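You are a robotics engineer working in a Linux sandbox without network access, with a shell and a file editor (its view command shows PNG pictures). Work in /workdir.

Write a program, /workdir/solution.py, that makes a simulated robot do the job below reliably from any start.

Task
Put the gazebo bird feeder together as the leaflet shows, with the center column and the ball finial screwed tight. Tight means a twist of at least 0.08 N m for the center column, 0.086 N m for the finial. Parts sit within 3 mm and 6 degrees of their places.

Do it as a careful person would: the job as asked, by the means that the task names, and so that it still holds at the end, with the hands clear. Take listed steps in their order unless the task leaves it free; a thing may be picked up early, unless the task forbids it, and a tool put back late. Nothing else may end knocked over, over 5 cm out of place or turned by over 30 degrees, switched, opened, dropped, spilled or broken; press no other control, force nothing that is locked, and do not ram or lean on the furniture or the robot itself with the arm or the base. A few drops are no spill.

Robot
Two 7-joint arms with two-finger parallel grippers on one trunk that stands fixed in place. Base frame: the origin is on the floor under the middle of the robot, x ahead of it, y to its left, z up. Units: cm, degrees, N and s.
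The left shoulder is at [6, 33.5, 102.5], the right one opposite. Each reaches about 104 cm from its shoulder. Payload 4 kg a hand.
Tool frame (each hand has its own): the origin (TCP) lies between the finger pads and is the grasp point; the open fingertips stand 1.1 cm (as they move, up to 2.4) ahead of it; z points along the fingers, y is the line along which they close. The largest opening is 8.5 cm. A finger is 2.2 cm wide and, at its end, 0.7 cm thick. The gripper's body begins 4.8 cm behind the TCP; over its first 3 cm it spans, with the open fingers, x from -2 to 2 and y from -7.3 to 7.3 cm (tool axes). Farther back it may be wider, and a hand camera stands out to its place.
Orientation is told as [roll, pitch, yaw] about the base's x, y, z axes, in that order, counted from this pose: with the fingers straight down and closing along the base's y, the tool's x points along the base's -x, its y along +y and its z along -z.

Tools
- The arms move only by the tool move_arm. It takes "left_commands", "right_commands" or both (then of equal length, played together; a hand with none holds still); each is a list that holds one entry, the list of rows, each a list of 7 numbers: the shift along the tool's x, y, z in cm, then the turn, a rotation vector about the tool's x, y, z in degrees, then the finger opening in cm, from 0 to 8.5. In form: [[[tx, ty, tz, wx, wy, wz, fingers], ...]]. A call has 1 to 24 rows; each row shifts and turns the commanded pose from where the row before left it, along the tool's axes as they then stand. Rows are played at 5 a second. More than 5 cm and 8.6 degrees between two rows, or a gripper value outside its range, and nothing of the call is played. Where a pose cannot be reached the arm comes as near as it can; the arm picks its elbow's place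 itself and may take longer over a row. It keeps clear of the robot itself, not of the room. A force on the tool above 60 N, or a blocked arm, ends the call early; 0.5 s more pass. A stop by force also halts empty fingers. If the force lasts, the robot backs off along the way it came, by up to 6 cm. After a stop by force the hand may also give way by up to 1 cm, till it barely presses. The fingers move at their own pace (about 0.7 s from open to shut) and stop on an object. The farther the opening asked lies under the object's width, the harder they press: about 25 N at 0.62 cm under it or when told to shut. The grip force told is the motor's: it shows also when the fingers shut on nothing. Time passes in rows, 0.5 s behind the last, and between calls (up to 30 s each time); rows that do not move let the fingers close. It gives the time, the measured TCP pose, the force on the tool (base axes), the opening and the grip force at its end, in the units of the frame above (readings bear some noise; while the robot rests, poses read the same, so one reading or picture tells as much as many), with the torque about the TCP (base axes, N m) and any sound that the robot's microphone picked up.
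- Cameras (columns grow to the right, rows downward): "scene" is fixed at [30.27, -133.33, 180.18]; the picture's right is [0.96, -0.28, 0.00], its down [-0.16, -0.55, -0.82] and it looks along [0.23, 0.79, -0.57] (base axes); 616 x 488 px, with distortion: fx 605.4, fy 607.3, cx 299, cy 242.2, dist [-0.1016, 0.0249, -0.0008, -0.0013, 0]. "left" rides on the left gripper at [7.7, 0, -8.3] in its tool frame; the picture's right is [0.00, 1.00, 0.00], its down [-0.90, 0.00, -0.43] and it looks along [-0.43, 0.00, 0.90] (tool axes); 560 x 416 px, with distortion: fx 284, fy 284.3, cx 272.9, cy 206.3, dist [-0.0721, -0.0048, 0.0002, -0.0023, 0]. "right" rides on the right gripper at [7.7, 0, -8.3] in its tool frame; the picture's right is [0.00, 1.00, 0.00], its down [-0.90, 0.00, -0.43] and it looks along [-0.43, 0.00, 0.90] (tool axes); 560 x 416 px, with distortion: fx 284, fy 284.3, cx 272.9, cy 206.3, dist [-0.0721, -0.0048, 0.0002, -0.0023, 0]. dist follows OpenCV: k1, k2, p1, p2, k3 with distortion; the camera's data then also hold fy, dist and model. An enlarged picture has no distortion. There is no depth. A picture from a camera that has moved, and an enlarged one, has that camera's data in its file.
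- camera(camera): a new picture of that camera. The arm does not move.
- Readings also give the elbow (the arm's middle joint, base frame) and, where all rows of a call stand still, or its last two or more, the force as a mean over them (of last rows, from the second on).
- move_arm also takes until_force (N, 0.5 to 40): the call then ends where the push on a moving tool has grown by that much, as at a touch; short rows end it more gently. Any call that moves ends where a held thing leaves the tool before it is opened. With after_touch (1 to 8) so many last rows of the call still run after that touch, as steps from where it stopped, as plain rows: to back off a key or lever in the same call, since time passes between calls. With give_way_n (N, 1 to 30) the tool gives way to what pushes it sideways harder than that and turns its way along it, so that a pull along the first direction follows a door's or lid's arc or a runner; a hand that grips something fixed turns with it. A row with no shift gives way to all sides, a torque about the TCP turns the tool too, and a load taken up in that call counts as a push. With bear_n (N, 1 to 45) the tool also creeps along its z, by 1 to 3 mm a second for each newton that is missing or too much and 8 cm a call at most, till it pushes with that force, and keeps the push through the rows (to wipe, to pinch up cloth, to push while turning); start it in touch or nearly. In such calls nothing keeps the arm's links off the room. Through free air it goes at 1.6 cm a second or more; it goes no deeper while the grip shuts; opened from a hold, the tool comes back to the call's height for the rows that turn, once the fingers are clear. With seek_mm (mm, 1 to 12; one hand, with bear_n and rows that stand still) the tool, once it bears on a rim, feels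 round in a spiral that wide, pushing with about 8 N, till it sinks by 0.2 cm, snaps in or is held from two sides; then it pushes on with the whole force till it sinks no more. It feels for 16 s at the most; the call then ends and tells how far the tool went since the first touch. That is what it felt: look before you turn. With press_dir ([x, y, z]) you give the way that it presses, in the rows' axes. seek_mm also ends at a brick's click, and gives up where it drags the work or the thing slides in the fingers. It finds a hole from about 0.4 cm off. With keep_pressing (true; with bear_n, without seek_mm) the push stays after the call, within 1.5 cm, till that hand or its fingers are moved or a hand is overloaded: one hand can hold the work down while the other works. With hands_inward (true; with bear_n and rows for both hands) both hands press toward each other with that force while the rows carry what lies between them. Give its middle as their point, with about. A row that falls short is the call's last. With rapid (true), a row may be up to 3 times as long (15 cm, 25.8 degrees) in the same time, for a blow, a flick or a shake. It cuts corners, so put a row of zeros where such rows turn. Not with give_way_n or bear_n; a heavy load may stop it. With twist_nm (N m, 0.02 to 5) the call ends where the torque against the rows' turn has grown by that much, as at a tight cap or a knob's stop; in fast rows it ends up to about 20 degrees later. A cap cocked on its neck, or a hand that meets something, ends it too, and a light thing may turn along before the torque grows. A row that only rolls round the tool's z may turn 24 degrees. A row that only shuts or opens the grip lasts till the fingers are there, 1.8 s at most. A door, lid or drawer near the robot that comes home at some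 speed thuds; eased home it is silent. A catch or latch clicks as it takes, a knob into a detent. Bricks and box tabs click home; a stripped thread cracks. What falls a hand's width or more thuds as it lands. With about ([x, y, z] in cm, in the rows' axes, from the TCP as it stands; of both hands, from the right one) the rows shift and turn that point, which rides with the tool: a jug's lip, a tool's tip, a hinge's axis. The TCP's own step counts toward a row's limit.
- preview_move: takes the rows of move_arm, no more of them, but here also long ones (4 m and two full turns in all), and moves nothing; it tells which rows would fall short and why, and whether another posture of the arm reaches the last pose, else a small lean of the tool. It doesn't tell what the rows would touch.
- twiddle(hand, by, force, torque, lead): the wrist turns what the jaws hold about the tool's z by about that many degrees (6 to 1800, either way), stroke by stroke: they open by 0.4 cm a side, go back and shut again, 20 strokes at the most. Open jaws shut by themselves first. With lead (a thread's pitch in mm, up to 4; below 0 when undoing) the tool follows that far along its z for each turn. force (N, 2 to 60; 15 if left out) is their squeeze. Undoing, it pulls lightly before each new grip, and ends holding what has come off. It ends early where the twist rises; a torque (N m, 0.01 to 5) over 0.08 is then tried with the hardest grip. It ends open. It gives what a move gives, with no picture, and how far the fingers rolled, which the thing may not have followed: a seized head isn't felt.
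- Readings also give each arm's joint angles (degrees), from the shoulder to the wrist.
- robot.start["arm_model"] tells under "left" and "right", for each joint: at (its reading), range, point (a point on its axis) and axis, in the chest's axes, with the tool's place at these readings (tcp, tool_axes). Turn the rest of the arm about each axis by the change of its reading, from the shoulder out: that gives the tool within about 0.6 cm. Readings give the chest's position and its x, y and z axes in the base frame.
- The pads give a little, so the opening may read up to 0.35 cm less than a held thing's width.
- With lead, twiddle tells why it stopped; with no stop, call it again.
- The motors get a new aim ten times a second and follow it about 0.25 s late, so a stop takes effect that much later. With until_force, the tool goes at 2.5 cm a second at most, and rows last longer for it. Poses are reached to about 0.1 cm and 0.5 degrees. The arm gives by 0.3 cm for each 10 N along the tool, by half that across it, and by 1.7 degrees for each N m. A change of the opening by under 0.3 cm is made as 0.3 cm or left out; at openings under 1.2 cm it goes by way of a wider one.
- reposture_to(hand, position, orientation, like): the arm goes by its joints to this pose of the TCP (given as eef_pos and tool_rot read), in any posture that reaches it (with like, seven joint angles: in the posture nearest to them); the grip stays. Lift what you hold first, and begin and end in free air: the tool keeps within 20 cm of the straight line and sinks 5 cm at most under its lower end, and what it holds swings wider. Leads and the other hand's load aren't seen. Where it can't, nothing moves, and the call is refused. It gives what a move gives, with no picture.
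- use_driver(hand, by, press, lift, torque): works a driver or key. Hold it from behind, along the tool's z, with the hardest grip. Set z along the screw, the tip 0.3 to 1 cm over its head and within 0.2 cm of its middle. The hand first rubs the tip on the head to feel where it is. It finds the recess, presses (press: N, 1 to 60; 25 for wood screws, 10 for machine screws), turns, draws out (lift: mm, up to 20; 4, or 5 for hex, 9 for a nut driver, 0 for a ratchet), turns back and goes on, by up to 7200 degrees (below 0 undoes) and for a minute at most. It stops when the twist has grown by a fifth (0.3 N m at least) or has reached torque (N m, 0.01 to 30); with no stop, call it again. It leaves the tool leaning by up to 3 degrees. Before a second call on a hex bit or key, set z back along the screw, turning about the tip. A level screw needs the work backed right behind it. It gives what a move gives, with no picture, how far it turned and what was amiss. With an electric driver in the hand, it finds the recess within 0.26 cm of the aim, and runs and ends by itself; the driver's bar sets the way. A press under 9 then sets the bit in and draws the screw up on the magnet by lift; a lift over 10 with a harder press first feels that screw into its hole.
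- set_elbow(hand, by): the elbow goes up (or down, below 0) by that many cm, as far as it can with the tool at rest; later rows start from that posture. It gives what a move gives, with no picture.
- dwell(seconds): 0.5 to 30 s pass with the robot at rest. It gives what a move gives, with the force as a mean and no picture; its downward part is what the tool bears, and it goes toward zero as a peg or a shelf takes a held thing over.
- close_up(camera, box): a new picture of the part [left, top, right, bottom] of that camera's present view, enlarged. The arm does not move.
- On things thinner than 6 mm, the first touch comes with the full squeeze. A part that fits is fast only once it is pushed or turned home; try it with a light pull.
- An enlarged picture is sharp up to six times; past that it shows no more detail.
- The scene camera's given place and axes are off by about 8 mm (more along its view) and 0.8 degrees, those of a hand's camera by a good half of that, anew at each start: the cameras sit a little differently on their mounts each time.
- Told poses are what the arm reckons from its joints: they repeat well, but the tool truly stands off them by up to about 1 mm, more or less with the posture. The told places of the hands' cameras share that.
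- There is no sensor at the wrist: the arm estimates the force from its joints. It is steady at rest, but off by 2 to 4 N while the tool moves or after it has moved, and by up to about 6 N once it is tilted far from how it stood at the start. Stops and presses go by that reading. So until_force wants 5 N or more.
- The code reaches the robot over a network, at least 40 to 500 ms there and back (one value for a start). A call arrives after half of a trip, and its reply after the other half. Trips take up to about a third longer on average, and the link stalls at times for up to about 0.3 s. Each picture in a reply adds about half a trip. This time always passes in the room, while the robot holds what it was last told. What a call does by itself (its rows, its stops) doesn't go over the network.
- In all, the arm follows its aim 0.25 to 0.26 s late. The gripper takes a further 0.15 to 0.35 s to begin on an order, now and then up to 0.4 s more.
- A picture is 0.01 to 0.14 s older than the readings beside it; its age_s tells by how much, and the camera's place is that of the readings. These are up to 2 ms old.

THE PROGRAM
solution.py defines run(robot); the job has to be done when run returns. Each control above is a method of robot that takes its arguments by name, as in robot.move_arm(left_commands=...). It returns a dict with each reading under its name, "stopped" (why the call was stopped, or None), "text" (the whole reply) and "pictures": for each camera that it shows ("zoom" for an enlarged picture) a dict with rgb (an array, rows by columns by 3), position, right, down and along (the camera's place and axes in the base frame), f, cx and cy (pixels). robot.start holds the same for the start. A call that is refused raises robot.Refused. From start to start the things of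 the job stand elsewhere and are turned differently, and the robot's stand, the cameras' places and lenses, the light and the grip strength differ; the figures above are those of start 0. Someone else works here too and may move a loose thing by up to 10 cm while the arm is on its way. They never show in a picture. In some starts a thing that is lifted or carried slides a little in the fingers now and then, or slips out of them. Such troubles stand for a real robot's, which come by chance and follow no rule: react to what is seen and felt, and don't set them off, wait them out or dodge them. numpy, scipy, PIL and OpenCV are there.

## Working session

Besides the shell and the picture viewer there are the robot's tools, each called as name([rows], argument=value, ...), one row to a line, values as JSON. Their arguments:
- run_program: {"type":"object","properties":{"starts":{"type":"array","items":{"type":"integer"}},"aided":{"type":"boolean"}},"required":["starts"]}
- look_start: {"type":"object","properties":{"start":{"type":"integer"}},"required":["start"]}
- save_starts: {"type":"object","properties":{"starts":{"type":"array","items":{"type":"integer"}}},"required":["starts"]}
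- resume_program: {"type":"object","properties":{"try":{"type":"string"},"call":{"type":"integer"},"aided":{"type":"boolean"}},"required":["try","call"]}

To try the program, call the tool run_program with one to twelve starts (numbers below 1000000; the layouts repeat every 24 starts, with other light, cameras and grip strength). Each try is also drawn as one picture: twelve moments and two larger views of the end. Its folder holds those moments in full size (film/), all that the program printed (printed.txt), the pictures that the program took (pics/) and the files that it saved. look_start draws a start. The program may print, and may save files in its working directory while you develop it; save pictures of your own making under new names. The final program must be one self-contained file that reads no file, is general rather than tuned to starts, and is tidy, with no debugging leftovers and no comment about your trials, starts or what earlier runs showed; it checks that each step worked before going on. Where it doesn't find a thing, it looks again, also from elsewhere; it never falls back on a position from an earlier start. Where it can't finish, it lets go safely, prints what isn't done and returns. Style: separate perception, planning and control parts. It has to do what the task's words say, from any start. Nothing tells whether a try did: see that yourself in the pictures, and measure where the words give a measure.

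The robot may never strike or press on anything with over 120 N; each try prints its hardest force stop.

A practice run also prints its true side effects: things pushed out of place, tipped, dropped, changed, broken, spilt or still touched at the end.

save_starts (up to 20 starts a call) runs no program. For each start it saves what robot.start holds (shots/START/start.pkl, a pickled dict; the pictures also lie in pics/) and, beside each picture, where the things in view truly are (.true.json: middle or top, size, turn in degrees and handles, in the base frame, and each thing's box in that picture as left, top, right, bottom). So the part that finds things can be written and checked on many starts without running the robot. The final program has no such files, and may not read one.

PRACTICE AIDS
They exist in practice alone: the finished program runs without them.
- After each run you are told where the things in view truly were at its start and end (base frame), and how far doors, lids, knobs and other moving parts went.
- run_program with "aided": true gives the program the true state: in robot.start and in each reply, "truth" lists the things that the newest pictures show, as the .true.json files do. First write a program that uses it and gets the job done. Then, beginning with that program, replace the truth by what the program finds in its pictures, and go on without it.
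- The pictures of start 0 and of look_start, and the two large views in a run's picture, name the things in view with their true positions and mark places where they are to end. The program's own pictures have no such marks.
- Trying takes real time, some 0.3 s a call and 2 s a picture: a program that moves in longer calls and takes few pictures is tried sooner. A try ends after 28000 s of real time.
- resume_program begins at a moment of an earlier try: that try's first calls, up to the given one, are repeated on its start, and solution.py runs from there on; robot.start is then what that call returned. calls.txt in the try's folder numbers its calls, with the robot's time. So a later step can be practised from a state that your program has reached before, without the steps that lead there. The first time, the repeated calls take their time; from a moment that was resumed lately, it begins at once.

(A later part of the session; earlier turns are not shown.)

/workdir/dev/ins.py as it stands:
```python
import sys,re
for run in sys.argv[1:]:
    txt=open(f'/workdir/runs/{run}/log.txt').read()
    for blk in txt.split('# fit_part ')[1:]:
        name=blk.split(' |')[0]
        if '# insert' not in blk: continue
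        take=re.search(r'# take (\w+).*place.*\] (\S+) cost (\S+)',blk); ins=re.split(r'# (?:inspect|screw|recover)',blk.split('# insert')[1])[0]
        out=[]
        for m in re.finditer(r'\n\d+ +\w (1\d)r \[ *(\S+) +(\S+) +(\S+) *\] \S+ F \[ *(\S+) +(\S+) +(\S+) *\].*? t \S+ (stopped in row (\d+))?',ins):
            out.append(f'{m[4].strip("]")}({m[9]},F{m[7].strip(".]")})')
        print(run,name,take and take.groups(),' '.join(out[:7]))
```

```bash
cd /workdir; sed -n 940,1125p runs/020_start1/log.txt | grep -v "^[0-9]*    [lr] 1r" | cut -c1-200 | tail -130
```

```text
# insert | call 665 real 1786
666    look l 345.7
667    look r 514.1
  track base [65.93 -4.45 73.85] yaw 12.3 lean [0.  0.1] moved [-0.07 -0.05 -0.03] [ 0.  -0.   0.1] sup ['0.00/0', '0.75/959'] ERR [ 0.03 -0.15 -0.15] yaw 0.3 truetilt 0
  track roof [66.07 -4.42 97.9 ] yaw 12.2 lean [-0.5  0.5] moved [0.02 0.02 0.02] [-0.1 -0.  -0.1] sup ['0.98/186', '0.86/214'] ERR [ 0.03 -0.08  0.1 ] yaw -0.8 truetilt 1
668    l 2r [ 65.42  -3.88 107.03] -48/29.6/-0.4 F [ 0.  1. -4.] Tz -0.16 g 3.81 25 q [ 20  36 -15  60   0  56  18] t 1609.4  
669    l 21r [65.39 -3.84 96.88] -48/29.7/-0.0 F [-1. -0. -3.] Tz 0.1 g 3.81 24 q [ 19  40 -15  73   0  40  19] t 1614.4  
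670    look l 345.9
671    look r 754.4
  track base [65.92 -4.41 73.83] yaw 12.2 lean [0.  0.1] moved [-0.    0.04 -0.01] [ 0.  -0.  -0.1] sup ['0.00/0', '0.91/596'] ERR [ 0.02 -0.11 -0.17] yaw 0.2 truetilt 0
  track roof [65.93 -4.35 86.93] yaw 12.2 lean [-0.1 -0. ] moved [ 0.05 -0.01  0.02] [ 0.  -0.2  0. ] sup ['0.96/186', '0.83/219'] ERR [ 0.02 -0.06  0.03] yaw -0.8 truetilt 0
673    l 5r [65.38 -3.91 96.28] -47/29.7/0.1 F [-1. -1. -4.] Tz 0.11 g 3.81 25 q [ 20  40 -14  74   0  39  18] t 1618.8  
674    l 9r [65.44 -3.86 95.47] -47/29.8/-0.1 F [-2.  2. -1.] Tz -0.01 g 3.81 25 q [ 19  40 -15  74   0  38  19] t 1621.4 stopped in row 9 (left hand): FORCE 
  TRY roof [ 0.06 -0.01  0.29] 0.5 [-0.1  0. ] True
676    l 8r [ 63.04  -1.29 101.57] -47/29.9/-0.1 F [ 0.  1. -2.] Tz -0.28 g 5.39 0 q [ 17  33 -16  76  -1  44  20] t 1625.3  
# inspect | call 676 real 1825
677    look l 460.6
678    look r 796.9
  track base [65.95 -4.38 73.85] yaw 12.2 lean [0.  0.1] moved [0.03 0.03 0.01] [-0.  -0.  -0.1] sup ['1.00/8', '0.85/568'] ERR [ 0.05 -0.08 -0.15] yaw 0.2 truetilt 0
  track roof [65.97 -4.38 85.47] yaw 12.6 lean [-0.1  0.3] moved [ 0.02 -0.01 -0.07] [-0.2 -0.1  0.4] sup ['0.96/238', '0.81/262'] ERR [-0.04 -0.05  0.07] yaw -0.4 truetilt 0
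  INSPECT roof [0.015, -0.017, 0.221] [-0.3 -0.1  0.4]
# fit_part finial | call 678 real 1827
# take left finial [63.97 37.93 73.98] yaw -0.0 lean [-0. -0.] pick -60/30.0/0.0 place [65.72 -4.08 98.36] -48/30.1/-0.1 cost 0.6 | call 678 real 1828
679    l 16r [62.17 41.32 83.81] -60/30.2/0.2 F [-0. -2.  0.] Tz 0.01 g 4.79 0 q [-44  51 -36  87  -4  43  84] t 1631.3  
680    l set_elbow [62.16 41.29 83.81] -60/30.1/0.2 F [ 0.  0. -1.] Tz -0.05 g 4.79 0 q [-30  46 -10  87 -32  48 105] t 1633.4  [('left hand out of reach, approached as far as the arm can', 'row 1')]
681    look l 1627.0
  track finial [64.01 38.   73.97] yaw -0.0 lean [-0. -0.] moved [ 0.04  0.07 -0.01] [-0.  0.  0.] sup ['0.94/62'] 
682    l 10r [63.23 39.38 79.79] -60/30.1/0.2 F [ 1.  0. -1.] Tz 0.02 g 4.76 0 q [-28  50 -11  88 -32  43 106] t 1636.9  
683    l 4r [63.68 38.57 78.21] -60/30.0/-0.3 F [ 1.  0. -1.] Tz -0.09 g 4.76 0 q [-27  52 -11  87 -33  41 106] t 1638.5  
684    l 2r [63.86 38.38 77.71] -60/30.0/-0.3 F [ 0. -0.  0.] Tz -0.13 g 4.79 0 q [-27  53 -11  87 -33  40 106] t 1639.7  
686    l 7r [63.82 38.34 81.22] -60/29.5/-0.2 F [ 0.  0. -3.] Tz -0.07 g 3.04 20 q [-26  49 -10  87 -32  44 103] t 1644.2  
687    l 10r [58.44 21.54 98.59] -58/30.1/-0.2 F [-1.  0. -2.] Tz 0.03 g 3.04 19 q [ -8  24  -8  96 -30  48  77] t 1647.1  
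688    l 10r [ 65.73  -4.02 101.53] -48/30.1/0.1 F [-2. -0. -2.] Tz 0.07 g 3.04 19 q [ 29  36   4  68 -17  48  29] t 1650.2  
# insert | call 688 real 1846
689    look l 453.6
690    look r 617.0
  track base [65.94 -4.46 73.92] yaw 12.5 lean [0.  0.1] moved [-0.01 -0.08  0.07] [0.  0.  0.3] sup ['0.96/191', '0.79/806'] ERR [ 0.04 -0.16 -0.08] yaw 0.5 truetilt 0
  track finial [66.03 -4.32 97.71] yaw 12.2 lean [-0.3 -0. ] moved [-0.    0.03 -0.09] [0.4 0.2 0. ] sup ['0.73/33', '0.79/48'] 
691    l 6r [ 65.75  -4.09 100.28] -48/29.9/-0.4 F [ 1. -0. -0.] Tz -0.19 g 3.04 20 q [ 29  37   4  69 -18  47  30] t 1653.9  
692    l 5r [65.63 -4.12 99.87] -48/29.9/-0.4 F [ 0.  0. -0.] Tz 0.03 g 3.04 19 q [ 29  37   3  70 -18  46  30] t 1655.7  
693    l 11r [65.69 -4.04 99.02] -48/29.9/-0.3 F [-0.  0.  1.] Tz -0.12 g 3.04 20 q [ 29  38   3  71 -18  45  30] t 1658.0 stopped in row 8 (left hand): FORCE 
  TRY finial [0.03 0.07 0.48] -0.1 [ 0.2 -0. ] True
695    l 8r [ 63.34  -1.52 105.1 ] -48/29.9/-0.3 F [ 0.  0. -1.] Tz -0.08 g 4.79 0 q [ 28  31   3  71 -17  51  30] t 1661.8  
# screw | call 695 real 1864
696    l 23r [ 50.02  37.99 110.15] 115/-25.0/-0.2 F [-0. -0. -2.] Tz 0.06 g 4.79 0 q [  6  17  41  85 -36  87 -77] t 1667.4  
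698    l set_elbow [ 50.02  37.98 110.13] 115/-24.9/-0.2 F [ 0.  0. -0.] Tz -0.13 g 8.5 0 q [-16  15  10  84 -28  82 -84] t 1671.1  [('left hand out of reach, approached as far as the arm can', 'row 1
699    r 15r [ 62.67  -2.51 105.1 ] -30/30.0/0.0 F [ 4.  3. -3.] Tz -0.44 g 4.83 0 q [ 43  39   4  57  27  75 -75] t 1675.7  
# inspect | call 699 real 1873
700    look r 544.2
701    look l 748.8
  track base [66.   -4.38 73.99] yaw 12.5 lean [0.  0.1] moved [0.05 0.08 0.07] [0. 0. 0.] sup ['0.98/252', '0.74/844'] ERR [ 0.1  -0.07 -0.01] yaw 0.5 truetilt 0
  track finial [65.97 -4.33 95.36] yaw 12.5 lean [0.1 0.3] moved [-0.03  0.01  0.09] [-0.2  0.1 -0. ] sup ['0.69/62', '0.77/65'] 
  INSPECT finial [-0.032, 0.013, 0.574] [-0.2  0.2 -0. ]
702    r 9r [ 64.62  -3.52 101.24] -30/30.0/0.0 F [ 1.  1. -2.] Tz -0.22 g 4.83 0 q [ 41  41   4  60  27  69 -76] t 1680.7  
703    r 4r [65.37 -3.97 99.59] -30/30.0/-0.1 F [ 2.  2. -3.] Tz -0.21 g 4.83 0 q [ 41  42   4  61  27  67 -76] t 1682.3  
704    r 2r [65.76 -4.15 99.13] -30/30.0/0.0 F [ 3.  0. -4.] Tz -0.22 g 4.83 0 q [ 40  43   4  61  27  66 -76] t 1683.5  
705    r 15r [65.88 -4.78 99.06] 75/30.1/0.1 F [ 1.  2. -3.] Tz -0.04 g 4.83 0 q [-10  50 -53  64  17  59  45] t 1687.5  
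707    r 14r [65.54 -4.09 99.02] -30/30.3/0.3 F [-0.  2. -0.] Tz -0.24 g 3.08 19 q [ 41  42   5  62  27  65 -77] t 1692.8  
709    r 15r [65.97 -4.78 99.01] 75/29.9/0.1 F [ 0.  2. -2.] Tz 0.0 g 4.79 0 q [ -9  50 -51  64  16  59  46] t 1698.1  
711    r 14r [65.6  -4.09 99.02] -30/30.0/0.1 F [-2. -0. -1.] Tz 0.03 g 3.08 19 q [ 42  42   7  62  25  66 -75] t 1703.7  
713    r 15r [65.89 -4.71 99.05] 75/29.8/0.3 F [ 2.  3. -2.] Tz 0.1 g 4.79 0 q [ -8  50 -51  64  15  59  46] t 1710.0  
715    r 14r [65.61 -4.08 99.04] -30/30.0/-0.1 F [-3.  1. -2.] Tz -0.08 g 3.04 19 q [ 42  43   7  61  25  66 -75] t 1715.5  
717    r 15r [65.87 -4.67 99.12] 75/29.9/0.4 F [ 0.  2. -1.] Tz 0.03 g 4.79 0 q [ -8  50 -51  64  15  60  46] t 1721.5  
719    r 14r [65.57 -4.09 99.11] -30/30.1/0.0 F [ 3.  1. -1.] Tz -0.22 g 3.08 20 q [ 43  42   9  62  24  65 -74] t 1726.5  
721    r 15r [65.91 -4.86 99.16] 75/30.5/-0.3 F [ 1.  2. -2.] Tz 0.02 g 4.83 0 q [ -9  49 -50  65  14  58  47] t 1731.9  
723    r 14r [65.59 -4.04 99.12] -30/30.2/0.5 F [-2.  4. -4.] Tz -0.25 g 3.08 19 q [ 42  42   9  62  24  64 -75] t 1737.7  
725    r 15r [65.95 -5.03 98.94] 76/29.9/0.0 F [-0.  2. -3.] Tz 0.0 g 4.83 0 q [ -8  49 -48  64  12  59  48] t 1743.2  
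727    r 14r [65.53 -4.08 98.93] -30/30.1/0.2 F [-2.  4. -0.] Tz -0.14 g 3.01 20 q [ 43  42  10  63  23  64 -74] t 1749.0  
729    r 15r [66.12 -5.29 99.  ] 75/29.5/0.3 F [ 2.  2. -2.] Tz 0.1 g 4.79 0 q [ -8  48 -47  63  11  60  49] t 1755.2  
731    r 14r [65.77 -4.26 99.08] -30/29.5/0.0 F [-4.  6.  1.] Tz -0.14 g 3.08 19 q [ 43  43  11  61  21  65 -73] t 1760.3  
733    r 15r [66.12 -5.45 98.8 ] 75/29.6/-0.2 F [0. 2. 0.] Tz -0.08 g 4.83 0 q [ -8  48 -46  65  11  58  49] t 1766.5  
735    r 14r [65.72 -4.42 99.01] -30/30.4/0.2 F [-2.  4.  0.] Tz -0.2 g 3.08 20 q [ 44  42  13  63  21  64 -73] t 1772.2  
737    r 15r [66.09 -5.42 98.67] 75/30.1/0.3 F [ 2.  2. -2.] Tz 0.03 g 4.79 0 q [ -8  48 -46  65  10  58  50] t 1778.4  
739    r 14r [65.57 -4.29 98.88] -30/29.8/0.3 F [-1.  5.  3.] Tz -0.38 g 3.01 19 q [ 44  42  13  63  20  64 -72] t 1784.1  
741    r 15r [66.2  -5.48 98.76] 75/29.7/0.2 F [ 0.  4. -1.] Tz -0.04 g 4.79 0 q [ -7  48 -45  64   9  58  50] t 1790.3  
743    r 14r [65.8  -4.42 99.  ] -30/30.2/-0.1 F [-1.  6.  3.] Tz -0.3 g 3.08 19 q [ 46  43  16  62  18  64 -71] t 1795.8  
745    r 15r [66.13 -5.41 98.61] 75/30.1/0.2 F [-1.  2. -2.] Tz -0.2 g 4.79 0 q [ -7  47 -43  65   7  58  51] t 1802.1  
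747    r 14r [65.71 -4.36 98.94] -30/30.2/0.5 F [-2.  4.  2.] Tz -0.11 g 3.04 19 q [ 47  43  18  63  17  63 -71] t 1807.3  
749    r 15r [66.19 -5.46 98.67] 75/29.8/0.3 F [ 1.  3. -2.] Tz 0.01 g 4.79 0 q [ -6  47 -41  64   6  58  52] t 1813.6  
751    r 14r [65.72 -4.25 98.97] -30/30.3/0.1 F [-1.  5.  3.] Tz -0.19 g 3.04 19 q [ 47  43  20  63  16  63 -69] t 1819.4  
753    r 15r [66.16 -5.35 98.64] 74/29.7/0.6 F [ 1.  2. -2.] Tz 0.0 g 4.79 0 q [ -5  47 -40  64   4  59  53] t 1825.6  
755    r 14r [65.81 -4.39 98.92] -30/29.9/0.3 F [-0.  5.  3.] Tz -0.25 g 3.08 20 q [ 48  43  21  62  14  63 -69] t 1831.3  
757    r 15r [66.12 -5.39 98.66] 75/29.3/0.3 F [ 0.  3. -3.] Tz -0.12 g 4.83 0 q [ -4  46 -38  64   3  59  54] t 1837.5  
759    r 14r [65.64 -4.39 98.85] -30/29.8/-0.1 F [-1.  5.  3.] Tz -0.15 g 3.08 20 q [ 48  43  22  63  13  63 -68] t 1842.7  
761    r 15r [66.26 -5.34 98.88] 75/29.8/0.1 F [ 1.  4. -2.] Tz -0.05 g 4.83 0 q [ -4  46 -38  64   2  58  54] t 1848.8  
763    r 14r [65.85 -4.31 99.03] -30/30.0/0.3 F [-0.  6.  2.] Tz -0.33 g 3.08 19 q [ 49  43  23  62  12  63 -68] t 1853.8  
765    r 15r [66.09 -5.41 98.72] 74/29.9/0.0 F [ 2.  1. -3.] Tz 0.1 g 4.79 0 q [ -4  45 -37  65   1  58  55] t 1860.0  
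767    r 14r [65.53 -4.14 98.87] -30/29.9/0.1 F [-1.  5.  2.] Tz -0.21 g 3.04 19 q [ 49  43  24  62  12  63 -68] t 1865.5  
769    r 15r [66.33 -5.78 98.79] 74/30.0/-0.3 F [ 0.  3. -1.] Tz -0.04 g 4.79 0 q [ -4  45 -36  65   1  57  55] t 1871.7  
771    r 14r [65.87 -4.69 99.1 ] -30/30.5/0.4 F [-1.  7.  4.] Tz -0.4 g 3.04 19 q [ 50  43  25  63  11  62 -68] t 1877.5  
773    r 15r [66.24 -5.43 98.62] 75/30.0/0.3 F [ 1.  0. -2.] Tz 0.05 g 4.83 0 q [ -4  46 -36  65   0  58  56] t 1883.6  
775    r 14r [65.87 -4.46 98.89] -30/29.8/0.3 F [-1.  5.  3.] Tz -0.21 g 3.08 19 q [ 49  44  25  62  10  63 -67] t 1888.6  
777    r 8r [ 63.06  -3.04 104.5 ] -31/29.6/-0.3 F [ 2.  1. -3.] Tz -0.29 g 4.83 0 q [ 52  40  26  58  11  72 -67] t 1893.4  
# inspect | call 777 real 2370
778    look r 528.7
779    look l 743.4
  track base [66.7  -4.15 74.04] yaw 8.5 lean [0.  0.1] moved [0.71 0.22 0.06] [ 0. -0. -4.] sup ['0.96/239', '0.68/846'] ERR [ 0.1  -0.15  0.04] yaw 0.5 truetilt 0
  track finial [66.64 -4.24 94.92] yaw 6.1 lean [0.2 1.8] moved [-0.07 -0.12 -0.5 ] [-1.7  0.1 -2.3] sup ['0.77/62', '0.71/65'] 
  INSPECT finial [-0.086, -0.11, 0.076] [-1.7  0.4 -2.3]
780    r 9r [ 65.32  -3.33 100.71] -30/29.9/0.0 F [-0.  2. -0.] Tz -0.17 g 4.79 0 q [ 50  44  25  59  10  67 -67] t 1897.8  
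781    r 4r [66.09 -3.81 99.25] -30/30.1/-0.2 F [ 2.  2. -3.] Tz -0.22 g 4.79 0 q [ 50  44  25  60  11  64 -66] t 1899.3  
782    r 2r [66.42 -4.   98.6 ] -30/30.1/-0.3 F [ 2.  1. -2.] Tz -0.34 g 4.79 0 q [ 49  45  25  60  10  64 -66] t 1900.5  
783    r 15r [66.63 -4.54 98.73] 75/30.3/-0.3 F [ 1.  2. -2.] Tz -0.08 g 4.83 0 q [ -3  46 -36  64   0  58  55] t 1904.5  
785    r 14r [66.3  -3.89 98.66] -30/30.1/0.5 F [1. 1. 3.] Tz -0.22 g 3.08 19 q [ 50  45  26  61  10  63 -67] t 1910.1  
787    r 15r [66.64 -4.59 98.64] 75/30.3/0.1 F [ 0.  1. -2.] Tz 0.04 g 4.79 0 q [ -3  46 -35  63   0  58  56] t 1915.4  
789    r 14r [66.28 -3.87 98.63] -30/30.3/0.3 F [-0.  2. -2.] Tz -0.29 g 3.08 20 q [ 50  45  26  61  10  63 -66] t 1920.6  
791    r 15r [66.61 -4.6  98.74] 75/30.1/-0.3 F [ 0.  2. -2.] Tz -0.02 g 4.83 0 q [ -2  46 -35  64   0  58  56] t 1925.9  
793    r 14r [66.56 -4.23 98.62] -30/30.6/0.3 F [4. 2. 0.] Tz -0.22 g 3.04 20 q [ 50  45  27  62   9  62 -66] t 1931.6  
795    r 15r [66.61 -4.56 98.79] 75/30.0/-0.3 F [ 2.  3. -1.] Tz 0.16 g 4.79 0 q [ -2  46 -34  63  -1  58  56] t 1937.1  
797    r 14r [66.3  -4.05 98.56] -30/30.1/-0.2 F [ 2. -2. -1.] Tz 0.02 g 3.04 19 q [ 50  45  27  61   9  63 -65] t 1942.7  
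799    r 8r [ 63.3   -2.25 104.56] -30/30.2/-0.1 F [ 1.  2. -1.] Tz -0.2 g 4.79 0 q [ 53  41  28  56  10  72 -66] t 1947.4  
# inspect | call 799 real 2487
800    look r 546.6
801    look l 754.4
  track base [66.09 -4.   74.07] yaw -7.4 lean [0.1 0.1] moved [-0.61  0.15  0.02] [ -0.    0.  -15.8] sup ['1.00/224', '0.68/893'] ERR [ 0.09 -0.09  0.07] yaw 0.6 truetilt 0
  track finial [66.27 -4.22 94.8 ] yaw -4.6 lean [-2.9  4.5] moved [ 0.16 -0.26 -0.14] [-4.5 -2.8  2.6] sup ['0.97/63', '0.64/56'] 
!!! MISHAP the finial does not sit in its place | call 801
# recover | call 801 real 2490
802    r 5r [ 63.31  -2.28 110.05] -30/30.1/-0.2 F [ 1.  2. -4.] Tz -0.26 g 4.79 0 q [ 52  41  27  47   9  81 -63] t 1951.1  
803    r 15r [ 50.06 -38.03 109.9 ] -115/-25.1/0.4 F [ 1.  3. -2.] Tz 0.0 g 4.79 0 q [  6  17  41  86 -36  87 -77] t 1954.9  
805    r set_elbow [ 50.07 -38.03 109.9 ] -115/-25.0/0.3 F [ 2.  1. -1.] Tz 0.13 g 8.5 0 q [-17  15   9  85 -28  82 -84] t 1958.4  [('right hand out of reach, approached as far as the arm can', 'row 1
806    l 9r [ 64.06  16.02 102.01] 85/5.1/0.3 F [-0.  2. -1.] Tz -0.07 g 8.5 0 q [  21   45    7   44    0   92 -101] t 1961.0  
807    look l 271.6
808    l 13r [ 57.97  16.08 111.98] -0/27.2/0.2 F [ 1. -0. -1.] Tz 0.04 g 8.5 0 q [ 18  14  -8  83  16  59 -30] t 1964.8  
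809    look l 271.6
810    l 19r [ 60.07   9.91 101.91] -135/5.2/0.0 F [-0. -0. -1.] Tz -0.05 g 8.5 0 q [  8  46 -34  48  19  92 102] t 1969.9  
811    look l 271.6
812    l 19r [ 49.85  38.04 110.06] 0/0.2/0.2 F [ 1. -2.  0.] Tz -0.05 g 8.5 0 q [-11  18  -6  75   2  87   5] t 1975.0  
813    l 17r [ 49.98  37.97 110.02] 115/-25.1/0.0 F [-0. -0. -0.] Tz 0.13 g 8.5 0 q [-14  15  13  84 -29  83 -84] t 1979.3  
814    r 9r [ 63.95 -15.96 102.  ] -85/4.7/-0.4 F [-1. -0. -3.] Tz 0.04 g 8.5 0 q [  21   45    6   44    1   92 -102] t 1981.9  
```

```bash
cd /workdir; grep -n "^#\|MISHAP" runs/020_start5/log.txt | grep -v "inspect\|insert\|take_stock" | cut -c1-220
```

```text
1:# survey | call 0 real 0
35:# make_room | call 20 real 85
36:# set_aside finial [56.21  3.46 75.82] yaw -4.0 lean [ -4. -57.] | call 20 real 104
37:# take left finial [56.21  3.46 75.82] yaw -4.0 lean [ -4. -57.] pick -94/-19.2/0.0 place [67.43 44.99 77.4 ] -60/75.0/0.0 cost 4.9 | call 20 real 128
55:# take left base [71.71  5.03 73.86] yaw 59.4 lean [0. 0.] pick -61/15.0/-0.0 place [56.25  5.03 77.43] -86/15.0/0.0 cost 0.0 | call 36 real 180
70:# fit_part center column | call 49 real 205
71:# take left center column [56.87 36.54 74.56] yaw -79.0 lean [ 0. -0.] pick -34/15.0/-0.0 place [61.62  5.11 92.94] -41/15.0/0.0 cost 0.2 | call 49 real 205
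95:# screw | call 67 real 236
227:# fit_part seed tube | call 178 real 489
228:# take right seed tube [ 77.7  -15.42  73.93] yaw -4.3 lean [-0. -0.] pick 146/-55.0/-0.0 place [61.61  5.72 83.03] 155/-55.0/0.0 cost 0.9 | call 178 real 490
270:# fit_part railing | call 208 real 555
271:# take right railing [ 53.17 -13.83  74.48] yaw 103.6 lean [0. 0.] pick 104/-47.0/0.0 place [59.01 11.62 80.57] -175/-47.0/0.0 cost 2.7 | call 208 real 555
317:# fit_part railing | call 239 real 611
318:# take left railing [ 57.5  -12.88  74.49] yaw 103.6 lean [0. 0.] pick 104/-47.0/0.0 place [55.2   6.24 80.62] -115/-47.0/-0.0 cost 3.5 | call 239 real 611
343:!!! MISHAP reposture_to was refused: it found no way there; nothing moved | call 261
344:# recover | call 261 real 683
367:# fit_part railing | call 276 real 737
379:!!! MISHAP the right hand fell short | call 286
380:# recover | call 286 real 778
404:# put_down | call 302 real 841
409:# fit_part railing | call 306 real 852
410:# take left railing [71.67 22.04 74.  ] yaw 90.0 lean [0. 0.] pick 90/-40.0/0.0 place [56.94 10.24 80.65] 65/-40.0/0.0 cost 3.4 | call 306 real 852
456:# fit_part railing | call 337 real 902
457:# take right railing [ 56.11 -25.82  74.48] yaw 103.0 lean [0. 0.] pick -77/-40.0/-0.0 place [57.81  0.26 80.68] -55/-40.0/-0.0 cost 3.5 | call 337 real 902
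494:# fit_part railing | call 362 real 944
495:# take left railing [ 58.93 -18.63  74.47] yaw 103.0 lean [0. 0.] pick -77/40.0/-0.0 place [60.16 -0.71 80.69] 5/40.0/-0.0 cost 4.6 | call 362 real 944
535:# fit_part railing | call 390 real 1004
536:# take right railing [ 54.62 -19.86  74.47] yaw 103.0 lean [0. 0.] pick -77/-40.0/-0.0 place [66.5   1.13 80.64] -115/-40.0/-0.0 cost 3.4 | call 390 real 1004
573:# fit_part railing | call 415 real 1048
574:# take left railing [ 60.31 -24.72  74.48] yaw 103.0 lean [0. 0.] pick -77/40.0/-0.0 place [65.61 11.01 80.7 ] -55/40.0/-0.0 cost 4.5 | call 415 real 1048
614:# fit_part post | call 443 real 1111
615:# take left post [53.59 31.36 74.56] yaw -78.9 lean [ 0. -0.] pick 56/-0.0/0.0 place [64.68 12.18 84.12] 20/-0.0/-0.0 cost 0.8 | call 443 real 1112
654:# fit_part post | call 470 real 1170
655:# take left post [57.77 32.04 74.54] yaw -79.1 lean [ 0. -0.] pick 86/0.0/0.0 place [57.59 11.48 84.08] 80/-0.0/0.0 cost 0.0 | call 470 real 1171
695:# fit_part post | call 498 real 1227
696:# take left post [54.49 26.94 74.53] yaw -79.2 lean [ 0. -0.] pick -34/-0.0/-0.0 place [54.56  4.96 84.12] -40/0.0/-0.0 cost 0.3 | call 498 real 1228
731:# fit_part post | call 521 real 1273
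732:# take left post [58.56 27.73 74.52] yaw -79.1 lean [ 0. -0.] pick -64/-0.0/-0.0 place [58.65 -0.9  84.11] -70/0.0/-0.0 cost 0.5 | call 521 real 1274
769:# fit_part post | call 546 real 1319
770:# take right post [55.26 22.65 74.51] yaw -79.1 lean [ 0. -0.] pick 11/30.0/0.0 place [65.8  -0.49 84.07] 80/30.0/0.0 cost 0.9 | call 546 real 1320
812:# fit_part post | call 576 real 1373
813:# take left post [59.42 23.43 74.5 ] yaw -79.1 lean [ 0. -0.] pick -79/30.0/-0.0 place [68.89  6.5  84.08] -85/30.0/-0.0 cost 1.0 | call 576 real 1374
853:# fit_part eave ring | call 604 real 1424
854:# make_room | call 604 real 1424
855:# set_aside eave ring [ 73.9  -31.29  73.88] yaw 32.6 lean [0. 0.] | call 604 real 1426
856:!!! MISHAP no hand can bring the eave ring to its seat | call 604
857:# recover | call 604 real 1427
891:# fit_part eave ring | call 630 real 1470
892:# make_room | call 630 real 1470
893:# set_aside eave ring [ 73.89 -31.29  73.87] yaw 32.6 lean [0. 0.] | call 630 real 1472
894:!!! MISHAP no hand can bring the eave ring to its seat | call 630
895:# recover | call 630 real 1473
922:# fit_part eave ring | call 649 real 1505
923:# make_room | call 649 real 1506
924:# set_aside eave ring [ 73.89 -31.3   73.87] yaw 32.6 lean [0. 0.] | call 649 real 1508
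925:!!! MISHAP no hand can bring the eave ring to its seat | call 649
926:# recover | call 649 real 1509
951:# fit_part eave ring | call 666 real 1542
952:# make_room | call 666 real 1542
953:# set_aside eave ring [ 73.89 -31.3   73.88] yaw 32.6 lean [0. 0.] | call 666 real 1544
954:!!! MISHAP no hand can bring the eave ring to its seat | call 666
```

```bash
cd /workdir; sed -n 333,345p runs/020_start5/log.txt | cut -c1-260; echo ...; sed -n 368,381p runs/020_start5/log.txt | cut -c1-260; python3 dev/ins.py 020_start1 020_start2 020_start4 020_start5 020_start6 020_start9 | tail -60 | cut -c1-200
```

```text
253    l 16r [46.01  8.01 97.59] 18/21.0/0.1 F [-1.  0.  1.] Tz 0.02 g 0.86 34 q [ 70  21  35 102   7  49 -59] t 580.6  
254    l 20r [55.17  6.31 87.19] -115/-46.8/0.2 F [-1.  2. -0.] Tz -0.15 g 0.86 33 q [54 57  9 66 35 80 54] t 585.3  
# insert | call 254 real 661
255    r 14r [ 21.26 -13.97 105.5 ] -33/15.4/0.1 F [ 1. -2. -2.] Tz 0.0 g 8.53 0 q [  34   -8  -31  113   12   76 -101] t 591.3  
256    r 12r [ 22.55  -8.85 107.68] -0/14.8/-0.2 F [-1. -1.  1.] Tz 0.05 g 8.53 0 q [ 37  -7 -28 108  11  72 -69] t 593.0  [('right hand out of reach, approached as far as the arm can', 'row 6 (row 6: the arm would meet the other arm; short by 1.2 cm and 7.0 d
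257    r 5r [ 22.61  -8.94 110.04] -1/14.8/-0.1 F [ 2.  1. -1.] Tz -0.26 g 8.53 0 q [ 37  -8 -28 104  10  76 -67] t 594.6  
258    r reposture_to [ 22.61  -8.95 110.03] -1/14.9/0.0 F [ 2. -0. -0.] Tz -0.03 g 8.53 0 q [ 65  -7  -4 105  14  77 -72] t 596.6  
259    r 8r [ 22.35  -7.91 110.17] 4/13.8/-0.4 F [ 2. -1. -1.] Tz -0.04 g 8.53 0 q [ 65  -6  -4 104  12  77 -67] t 598.0  [('right hand out of reach, approached as far as the arm can', 'row 2 (row 2: the arm would meet the other arm; short by 0.6 cm and 3.0 de
260    r reposture_to [ 22.36  -7.93 110.18] 4/13.8/-0.4 F [ 2. -1. -1.] Tz -0.03 g 8.53 0 q [ 65  -7  -4 104  12  77 -67] t 598.8  
261    r 10r [ 22.28  -7.78 110.26] 7/13.1/-0.6 F [ 1. -1. -0.] Tz -0.07 g 8.53 0 q [ 65  -6  -3 104  12  78 -64] t 600.0  [('right hand out of reach, approached as far as the arm can', 'row 2 (row 2: the arm would meet the other arm; short by 0.5 cm and 5.0 d
!!! MISHAP reposture_to was refused: it found no way there; nothing moved | call 261
# recover | call 261 real 683
262    l 14r [ 55.22   6.3  110.06] -115/-46.8/0.3 F [-1.  2. -1.] Tz -0.24 g 0.86 34 q [ 53  46   8  45  39 105  74] t 603.4  
...
277    l 23r [ 50.65  13.19 111.22] -44/7.8/0.2 F [-2.  1.  0.] Tz 0.07 g 0.86 34 q [26 18  6 72 -5 82 23] t 651.0  
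278    l 13r [55.18  6.22 87.17] -115/-47.2/-0.2 F [-2.  3. -0.] Tz -0.29 g 0.86 34 q [52 57  4 66 39 83 52] t 654.3  
# insert | call 278 real 756
279    r 20r [ 31.76 -25.02 125.59] 16/48.3/0.3 F [ 1.  0. -2.] Tz -0.06 g 8.53 0 q [ 34 -38   1 108  15  63 -18] t 661.5  
280    r 13r [ 27.89 -10.56 117.13] 108/-4.8/-46.5 F [-0. -1. -2.] Tz -0.06 g 8.53 0 q [ 54 -20 -22 115  38  66  20] t 664.7  
281    r 12r [ 27.76 -10.29 116.92] 111/-6.8/-46.6 F [ 0. -1. -2.] Tz -0.01 g 8.53 0 q [ 55 -20 -22 116  38  66  20] t 665.4  [('right hand out of reach, approached as far as the arm can', 'row 1 (row 1: the arm would meet the other arm; short by 1.1 cm and 6.
282    r reposture_to [ 27.76 -10.28 116.87] 111/-6.6/-46.6 F [ 1.  2. -1.] Tz -0.25 g 8.53 0 q [ 90 -18   0 116  47  76   8] t 667.7  
283    r 8r [ 27.76 -10.29 116.89] 111/-6.6/-46.6 F [ 1.  2. -1.] Tz -0.25 g 8.53 0 q [ 90 -18  -1 116  47  76   8] t 668.6  [('right hand out of reach, approached as far as the arm can', 'row 1 (row 1: the arm would meet the other arm; short by 0.9 cm and 2.0
284    r reposture_to [ 27.76 -10.29 116.89] 111/-6.6/-46.6 F [ 1.  2. -1.] Tz -0.25 g 8.53 0 q [ 90 -18  -1 116  47  76   8] t 669.4  
285    r 13r [ 27.76 -10.29 116.89] 111/-6.6/-46.6 F [ 1.  2. -1.] Tz -0.25 g 8.53 0 q [ 90 -18  -1 116  47  76   8] t 670.3  [('right hand out of reach, approached as far as the arm can', 'row 1 (row 1: the arm would meet the other arm; short by 0.4 cm and 2.
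286    r reposture_to [ 27.76 -10.29 116.89] 111/-6.6/-46.6 F [ 1.  2. -1.] Tz -0.25 g 8.53 0 q [ 90 -18  -1 116  47  76   8] t 671.0  
!!! MISHAP the right hand fell short | call 286
# recover | call 286 real 778
287    l 14r [ 55.08   6.34 109.99] -115/-47.1/-0.2 F [-1.  2. -0.] Tz -0.15 g 0.86 34 q [ 51  46   4  45  41 106  73] t 674.4  
020_start4 railing ('right', '-129/-40.0/0.1', '4.3') 80.8(None,F3)
020_start4 post ('right', '81/45.0/-0.1', '3.1') 84.18(None,F4)
020_start4 post ('left', '-54/30.0/0.1', '1.4') 86.24(None,F0) 94.68(None,F-1) 84.2(None,F4)
020_start4 post ('left', '-24/0.1/0.0', '1.4') 86.28(None,F1) 84.28(13,F2)
020_start4 post ('left', '21/15.1/-0.0', '0.6') 86.23(None,F2) 84.26(None,F6)
020_start4 post ('right', '-24/30.1/0.0', '0.8') 113.3(None,F-0) 110.89(None,F-0) 94.67(None,F2) 84.11(None,F6)
020_start4 post ('right', '66/30.0/-0.1', '0.8') 99.92(None,F-2) 84.11(None,F4)
020_start4 eave ring ('right', '-9/30.1/0.0', '1.7') 87.51(None,F3)
020_start4 roof ('left', '-9/30.1/0.0', '1.0') 
020_start4 finial ('left', '-54/30.0/0.1', '0.7') 99.08(11,F1)
020_start5 center column ('left', '-41/15.0/0.0', '0.2') 93.55(10,F2)
020_start5 seed tube ('right', '155/-55.0/0.0', '0.9') 83.79(13,F0)
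020_start5 railing ('right', '-175/-47.0/0.0', '2.7') 81.12(11,F2) 81.08(13,F0)
020_start5 railing ('left', '-115/-47.0/-0.0', '3.5') 105.5(None,F-2) 107.68(None,F1) 110.26(None,F-0)
020_start5 railing None 117.13(None,F-2) 116.92(None,F-2) 116.89(None,F-1)
020_start5 railing ('left', '65/-40.0/0.0', '3.4') 82.59(5,F1) 81.34(13,F1)
020_start5 railing ('right', '-55/-40.0/-0.0', '3.5') 80.73(None,F7)
020_start5 railing ('left', '5/40.0/-0.0', '4.6') 80.68(None,F5)
020_start5 railing ('right', '-115/-40.0/-0.0', '3.4') 80.74(13,F4)
020_start5 railing ('left', '-55/40.0/-0.0', '4.5') 80.7(13,F2)
020_start5 post ('left', '20/-0.0/-0.0', '0.8') 86.31(None,F-0) 84.31(None,F4)
020_start5 post ('left', '80/-0.0/0.0', '0.0') 86.32(None,F0) 84.2(None,F5)
020_start5 post ('left', '-40/0.0/-0.0', '0.3') 86.22(None,F-0) 84.22(13,F1)
020_start5 post ('left', '-70/0.0/-0.0', '0.5') 86.25(None,F0) 84.21(13,F0)
020_start5 post ('right', '80/30.0/0.0', '0.9') 84.17(None,F7)
020_start5 post ('left', '-85/30.0/-0.0', '1.0') 86.19(None,F0) 94.61(None,F4) 84.17(None,F4)
020_start6 center column ('left', '-28/15.0/0.0', '0.2') 93.74(11,F2)
020_start6 seed tube ('right', '-109/-55.0/0.0', '1.2') 84.54(6,F1) 84.46(5,F2) 84.54(6,F0) 84.5(5,F1) 84.46(6,F-0) 84.54(7,F1) 84.52(6,F-0)
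020_start6 railing ('right', '-169/-40.0/0.0', '3.4') 80.83(None,F3)
020_start6 railing ('left', '71/-40.0/-0.0', '3.2') 80.8(12,F3)
020_start6 railing ('left', '-49/40.0/-0.0', '5.5') 81.93(7,F-1) 80.82(None,F4)
020_start6 railing ('left', '-169/-40.0/0.0', '4.3') 80.84(None,F4)
020_start6 railing ('right', '-109/-40.0/0.0', '3.1') 80.88(None,F2)
020_start6 railing ('left', '-49/40.0/0.0', '3.2') 80.82(None,F3)
020_start6 post ('left', '26/0.0/-0.0', '1.8') 86.42(None,F2) 84.43(13,F2)
020_start6 post ('left', '-94/0.0/0.0', '0.0') 84.4(None,F6)
020_start6 post ('left', '56/-0.0/-0.0', '0.4') 86.34(None,F3) 84.47(13,F1)
020_start6 post ('left', '41/15.0/-0.0', '0.9') 84.42(None,F5)
020_start6 post ('right', '56/30.0/-0.0', '1.5') 86.28(None,F1) 84.37(None,F5)
020_start6 post ('left', '-79/30.0/0.1', '2.1') 84.26(None,F4)
020_start6 eave ring ('right', '11/30.1/-0.0', '1.5') 87.57(None,F3)
020_start6 roof ('left', '-49/30.0/0.0', '0.8') 
020_start6 finial ('left', '41/60.0/-0.0', '1.3') 99.19(12,F2)
020_start9 center column ('right', '-1/30.0/0.0', '0.4') 93.52(9,F-0)
020_start9 seed tube ('right', '-111/-55.0/-0.0', '1.1') 83.23(None,F3)
020_start9 railing ('left', '-66/47.0/-0.0', '2.2') 81.86(7,F2) 80.72(None,F3)
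020_start9 railing ('right', '-6/33.0/0.0', '4.6') 80.9(None,F2)
020_start9 railing ('right', '-126/-47.0/-0.0', '3.4') 80.66(None,F4)
020_start9 railing ('right', '-66/33.0/-0.0', '5.1') 80.77(13,F-3)
020_start9 railing ('left', '-6/40.0/-0.0', '4.9') 80.75(None,F4)
020_start9 railing ('right', '-126/-40.0/-0.0', '3.5') 80.82(None,F4)
020_start9 post ('right', '-21/30.0/0.0', '0.0') 84.03(None,F5)
020_start9 post ('left', '115/-60.0/0.0', '2.3') 86.13(None,F2) 84.1(None,F5)
020_start9 post ('right', '-5/30.0/-0.0', '1.2') 84.22(None,F3)
020_start9 post ('right', '10/15.0/-0.0', '0.4') 86.28(None,F-2) 84.36(13,F-1)
020_start9 post ('right', '70/15.0/0.0', '0.5') 84.28(13,F0)
020_start9 post ('right', '55/30.0/0.0', '0.8') 102.74(None,F2) 84.25(None,F4)
020_start9 eave ring ('right', '-20/45.0/-0.0', '1.4') 87.5(None,F2)
020_start9 roof ('left', '100/-60.0/0.0', '2.2') 
020_start9 finial ('right', '69/60.0/0.0', '1.4') 99.11(11,F3)
```

```bash
cd /workdir; n=$(grep -n "fit_part seed tube" runs/020_start6/log.txt | head -1 | cut -d: -f1); sed -n "$n,$((n+100))p" runs/020_start6/log.txt | cut -c1-210 | sed 's/ q \[.*\] t/ t/' | head -100
```

```text
# fit_part seed tube | call 191 real 525
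# take right seed tube [69.98 -7.24 73.94] yaw 1.6 lean [ 0. -0.] pick -103/-55.0/-0.0 place [68.29 14.72 83.17] -109/-55.0/0.0 cost 1.2 | call 191 real 525
192    l 20r [ 49.51  36.32 110.62] 51/2.2/-0.1 F [ 1. -4. -1.] Tz -0.15 g 3.16 0 t 491.2  
193    l 11r [ 49.99  38.06 110.01] 115/-24.8/0.2 F [-0. -2. -0.] Tz 0.16 g 3.16 0 t 494.0  
194    l 1r [ 50.    38.03 110.03] 115/-24.8/0.2 F [-1. -2. -0.] Tz 0.18 g 8.53 0 t 495.4  
195    r 14r [ 68.7  -12.93  85.94] -103/-55.2/-0.2 F [-1.  1. -1.] Tz -0.26 g 7.65 0 t 498.8  
196    look r 599.9
  track seed tube [69.98 -7.07 73.97] yaw 1.6 lean [ 0. -0.] moved [0.   0.17 0.03] [-0. -0.  0.] sup ['0.94/129'] ERR [ 0.08  0.13 -0.03] yaw 0.0 truetilt 0
197    r 10r [69.45 -9.15 83.65] -103/-54.8/0.0 F [ 0.  1. -0.] Tz -0.2 g 7.65 0 t 502.6  
198    r 5r [69.87 -7.6  82.32] -103/-54.9/0.0 F [-0. -2. -0.] Tz -0.1 g 7.6 0 t 504.1  
199    r 2r [69.92 -7.16 81.96] -103/-54.8/0.0 F [ 0.  0. -0.] Tz 0.0 g 7.6 0 t 505.9  
200    r 1r [70.   -7.21 81.96] -104/-55.4/0.0 F [ 0. -0. -0.] Tz 0.05 g 5.48 22 t 507.8  
201    r 7r [69.91 -7.19 85.45] -104/-55.4/0.0 F [ 1.  1. -2.] Tz -0.02 g 5.48 23 t 509.8  
202    r 11r [ 66.43   9.34 109.65] -108/-55.0/0.2 F [-1.  1. -2.] Tz -0.47 g 5.48 22 t 513.0  
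203    r 5r [ 68.19  14.8  105.55] -109/-54.9/0.1 F [-0. -2.  0.] Tz 0.03 g 5.48 23 t 514.6  
# insert | call 203 real 549
204    look r 300.9
205    look l 462.0
  track base [68.43 14.8  73.9 ] yaw 71.1 lean [-0.  0.] moved [ 0.12 -0.   -0.01] [-0.   0.  -0.1] sup ['0.85/34', '0.85/610'] ERR [ 0.03 -0.   -0.1 ] yaw 0.1 truetilt 0
  track seed tube [68.19 14.86 97.63] yaw -3.9 lean [0.1 0.6] moved [-0.03  0.    0.07] [-0.1  0.1 -0. ] sup ['0.92/71', '0.88/112'] ERR [0.   0.21 0.03] yaw 0.0 truetilt 0
206    r 2r [ 68.52  14.57 104.89] -109/-55.4/0.1 F [-1.  1. -2.] Tz -0.04 g 5.48 22 t 516.6  
207    r 20r [68.47 14.54 94.99] -109/-55.4/0.1 F [-1.  1. -1.] Tz 0.06 g 5.48 23 t 521.2  
208    r 20r [68.47 14.47 85.12] -109/-55.4/0.1 F [-2. -0. -0.] Tz -0.22 g 5.48 22 t 525.8  
209    look r 228.9
210    look l 733.5
  track base [68.42 14.74 73.93] yaw 71.2 lean [-0.  0.] moved [-0.01 -0.05  0.04] [-0.  -0.   0.1] sup ['0.98/206', '0.95/501'] ERR [ 0.02 -0.06 -0.07] yaw 0.2 truetilt 0
  track seed tube [68.5  14.67 77.13] yaw -3.9 lean [-0.3 -0.9] moved [ 0.01  0.08 -0.07] [ 1.  -0.4 -0. ] sup ['0.94/71', '0.80/106'] ERR [0.07 0.1  0.03] yaw 0.0 truetilt 0
211    r 1r [68.4  14.7  85.03] -109/-54.6/-0.2 F [ 0. -1. -0.] Tz -0.08 g 5.48 22 t 527.5  
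212    r 5r [68.44 14.6  84.77] -109/-54.6/-0.2 F [-0. -0. -2.] Tz -0.02 g 5.48 22 t 529.2  
213    r 13r [68.46 14.62 84.54] -109/-54.5/-0.2 F [-1.  1.  1.] Tz -0.13 g 5.48 23 t 531.0 stopped in row 6 (right hand): FORCE 
  TRY seed tube [-0.03  0.    1.42] -15.2 [-0.1 -0.3] False
214    r 5r [68.45 14.56 85.18] -109/-54.6/-0.2 F [-0. -0. -1.] Tz 0.0 g 5.48 22 t 532.6  
215    look r 230.7
216    look l 728.9
  track base [68.38 14.73 73.94] yaw 71.2 lean [-0.  0.] moved [-0.04 -0.01  0.01] [-0. -0.  0.] sup ['0.96/202', '0.95/499'] ERR [-0.02 -0.07 -0.06] yaw 0.2 truetilt 0
  track seed tube [68.42 14.71 77.23] yaw -3.9 lean [ 0.1 -0.6] moved [0.02 0.04 0.05] [ 0.4 -0.1 -0. ] sup ['0.94/71', '0.79/107'] ERR [0.03 0.17 0.03] yaw 0.0 truetilt 1
217    r 1r [68.42 14.69 85.08] -109/-53.7/0.2 F [ 0.  0. -1.] Tz -0.17 g 5.48 22 t 534.3  
218    r 5r [68.41 14.71 84.69] -109/-53.7/0.2 F [-0.  0. -1.] Tz 0.04 g 5.48 22 t 535.9  
219    r 13r [68.38 14.75 84.46] -109/-53.7/0.2 F [ 0. -0.  2.] Tz 0.14 g 5.48 22 t 537.5 stopped in row 5 (right hand): FORCE 
  TRY seed tube [0.03 0.02 1.38] -15.1 [0.4 0.1] False
220    r 5r [68.37 14.72 85.17] -109/-53.7/0.2 F [ 1. -1. -3.] Tz -0.15 g 5.48 23 t 539.1  
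221    look r 230.7
222    look l 728.9
  track base [68.39 14.73 73.94] yaw 71.2 lean [-0.  0.] moved [ 0.02 -0.    0.01] [-0. -0. -0.] sup ['0.96/205', '0.95/498'] ERR [-0.01 -0.07 -0.06] yaw 0.2 truetilt 0
  track seed tube [68.36 14.76 77.24] yaw -3.9 lean [-0.1  0.2] moved [0.   0.02 0.02] [ 0.2 -0.1  0. ] sup ['0.96/71', '0.77/107'] ERR [0.05 0.18 0.04] yaw 0.0 truetilt 2
223    r 1r [68.53 14.68 85.06] -109/-54.2/0.2 F [-0. -1. -2.] Tz -0.11 g 5.48 22 t 540.8  
224    r 5r [68.43 14.6  84.66] -109/-54.2/0.2 F [-0. -1. -2.] Tz -0.04 g 5.48 22 t 542.4  
225    r 13r [68.45 14.65 84.54] -109/-54.2/0.2 F [-1. -0.  0.] Tz -0.09 g 5.48 22 t 544.2 stopped in row 6 (right hand): FORCE 
  TRY seed tube [ 0.05 -0.05  1.47] -15.2 [-0.3  0.1] False
226    r 5r [68.43 14.6  85.27] -109/-54.2/0.2 F [-0. -0. -2.] Tz -0.13 g 5.48 22 t 545.8  
227    look r 230.0
228    look l 728.9
  track base [68.39 14.72 73.95] yaw 71.2 lean [-0.  0.] moved [-0.01 -0.    0.01] [-0. -0.  0.] sup ['0.98/200', '0.95/498'] ERR [-0.01 -0.08 -0.05] yaw 0.2 truetilt 0
  track seed tube [68.44 14.65 77.34] yaw -4.1 lean [-0.2  0. ] moved [-0.01 -0.06 -0.  ] [-0.3  0.1  0. ] sup ['0.94/71', '0.73/107'] ERR [0.02 0.15 0.04] yaw 0.0 truetilt 1
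229    r 1r [68.37 14.69 85.  ] -109/-54.2/-0.3 F [ 0. -1. -2.] Tz 0.12 g 5.48 22 t 547.6  
230    r 5r [68.37 14.68 84.68] -109/-54.2/-0.3 F [ 0. -0. -1.] Tz 0.07 g 5.48 22 t 549.2  
231    r 13r [68.36 14.65 84.5 ] -109/-54.1/-0.4 F [ 1. -0.  1.] Tz 0.12 g 5.48 23 t 550.9 stopped in row 5 (right hand): FORCE 
  TRY seed tube [-0.04  0.09  1.42] -15.3 [ 0.  -0.4] False
232    r 5r [68.32 14.63 85.19] -109/-54.2/-0.3 F [ 1. -0. -2.] Tz -0.05 g 5.48 22 t 552.5  
233    look r 232.8
234    look l 728.9
  track base [68.4  14.73 73.95] yaw 71.2 lean [-0.  0.] moved [0.01 0.01 0.  ] [-0. -0. -0.] sup ['0.98/204', '0.95/498'] ERR [-0.   -0.07 -0.05] yaw 0.2 truetilt 0
  track seed tube [68.26 14.72 77.25] yaw -4.1 lean [ 0.3 -0.3] moved [ 0.    0.01 -0.01] [ 0.1 -0.  -0. ] sup ['0.93/71', '0.75/107'] ERR [-0.01  0.09  0.05] yaw 0.0 truetilt 1
235    r 1r [68.37 14.8  85.06] -109/-53.7/0.2 F [-1.  0. -1.] Tz -0.24 g 5.48 22 t 554.2  
236    r 5r [68.47 14.78 84.71] -109/-53.7/0.2 F [-0. -1. -1.] Tz -0.03 g 5.48 22 t 555.8  
237    r 13r [68.46 14.83 84.46] -109/-53.6/0.2 F [-2.  0. -0.] Tz -0.23 g 5.48 22 t 557.6 stopped in row 6 (right hand): FORCE 
  TRY seed tube [ 0.09 -0.01  1.36] -15.2 [0.4 0.1] False
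238    r 5r [68.41 14.83 85.25] -109/-53.7/0.2 F [ 1. -0. -2.] Tz 0.01 g 5.48 22 t 559.2  
239    look r 230.0
240    look l 728.9
  track base [68.38 14.72 73.96] yaw 71.2 lean [-0.  0.] moved [-0.02 -0.    0.01] [-0.  0. -0.] sup ['0.96/198', '0.95/498'] ERR [-0.02 -0.08 -0.04] yaw 0.2 truetilt 0
  track seed tube [68.39 14.79 77.32] yaw -4.0 lean [0.1 0.6] moved [-0.01 -0.04  0.02] [-0.2  0.1  0. ] sup ['0.99/71', '0.79/107'] ERR [-0.01  0.14  0.02] yaw 0.0 truetilt 2
241    r 1r [68.38 14.61 84.99] -109/-54.5/0.1 F [-1. -0. -1.] Tz -0.3 g 5.48 22 t 561.0  
242    r 5r [68.41 14.59 84.59] -109/-54.4/0.1 F [-0.  0. -1.] Tz -0.03 g 5.48 21 t 562.6  
243    r 12r [68.39 14.58 84.54] -109/-54.4/0.3 F [ 0. -0.  1.] Tz -0.02 g 5.48 22 t 564.6 stopped in row 7 (right hand): FORCE 
  TRY seed tube [-0.09 -0.06  1.45] -15.3 [-0.1  0.2] False
244    r 5r [68.38 14.58 85.18] -109/-54.5/0.2 F [-1. -2. -2.] Tz -0.27 g 5.48 22 t 566.2  
245    look r 230.0
246    look l 728.9
  track base [68.39 14.72 73.96] yaw 71.2 lean [-0.  0.] moved [ 0.   -0.01  0.  ] [-0. -0.  0.] sup ['0.96/203', '0.95/499'] ERR [-0.01 -0.08 -0.04] yaw 0.2 truetilt 0
  track seed tube [68.39 14.64 77.27] yaw -4.0 lean [-0.2 -0.2] moved [0.01 0.   0.02] [ 0.1 -0.   0. ] sup ['0.94/71', '0.79/107'] ERR [-0.02  0.12  0.07] yaw 0.0 truetilt 1
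247    r 1r [68.53 14.77 85.03] -109/-54.5/0.2 F [ 1. -0. -2.] Tz 0.03 g 5.48 22 t 567.9  
248    r 5r [68.54 14.71 84.65] -109/-54.4/0.1 F [-1. -1. -1.] Tz -0.21 g 5.48 22 t 569.5  
249    r 13r [68.56 14.74 84.52] -109/-54.4/0.2 F [-1.  0. -0.] Tz -0.23 g 5.48 22 t 571.3 stopped in row 6 (right hand): FORCE 
  TRY seed tube [ 0.13 -0.15  1.45] -15.1 [-0.2  0.1] False
250    r 5r [68.59 14.72 85.24] -109/-54.3/0.2 F [ 1. -1. -1.] Tz -0.11 g 5.48 22 t 572.9  
251    look r 225.0
252    look l 728.9
  track base [68.4  14.71 73.97] yaw 71.2 lean [-0.  0.] moved [ 0.01 -0.01  0.  ] [-0.  0. -0.] sup ['0.97/203', '0.96/496'] ERR [-0.01 -0.09 -0.03] yaw 0.2 truetilt 0
  track seed tube [68.59 14.73 77.33] yaw -3.9 lean [-0.1  0.1] moved [-0.01 -0.02 -0.  ] [-0.1  0.1 -0. ] sup ['0.97/71', '0.77/107'] ERR [-0.02  0.04  0.03] yaw 0.0 truetilt 1
253    r 1r [68.37 14.76 84.98] -109/-54.4/0.2 F [-0.  0. -1.] Tz -0.07 g 5.48 22 t 574.7  
254    r 5r [68.42 14.88 84.64] -109/-54.4/0.2 F [-0.  0. -1.] Tz -0.07 g 5.48 23 t 576.3  
255    r 13r [68.49 14.84 83.2 ] -109/-54.5/-0.1 F [-1. -1.  4.] Tz 0.12 g 5.48 23 t 579.5  
  TRY seed tube [0.19 0.01 0.13] -15.2 [-0.2 -0.3] True
256    r 1r [68.48 14.82 83.19] -109/-54.7/-0.1 F [-0. -1. -1.] Tz 0.16 g 7.6 0 t 581.4  
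257    r 8r [66.52  9.43 86.91] -109/-54.2/-0.1 F [-0.  1. -2.] Tz -0.33 g 7.6 0 t 583.7  
# inspect | call 257 real 649
258    look r 257.2
259    look l 728.9
  track base [68.4  14.74 73.96] yaw 71.2 lean [-0.  0.] moved [ 0.    0.03 -0.01] [-0. -0.  0.] sup ['0.97/372', '0.96/511'] ERR [-0.   -0.06 -0.04] yaw 0.2 truetilt 0
```

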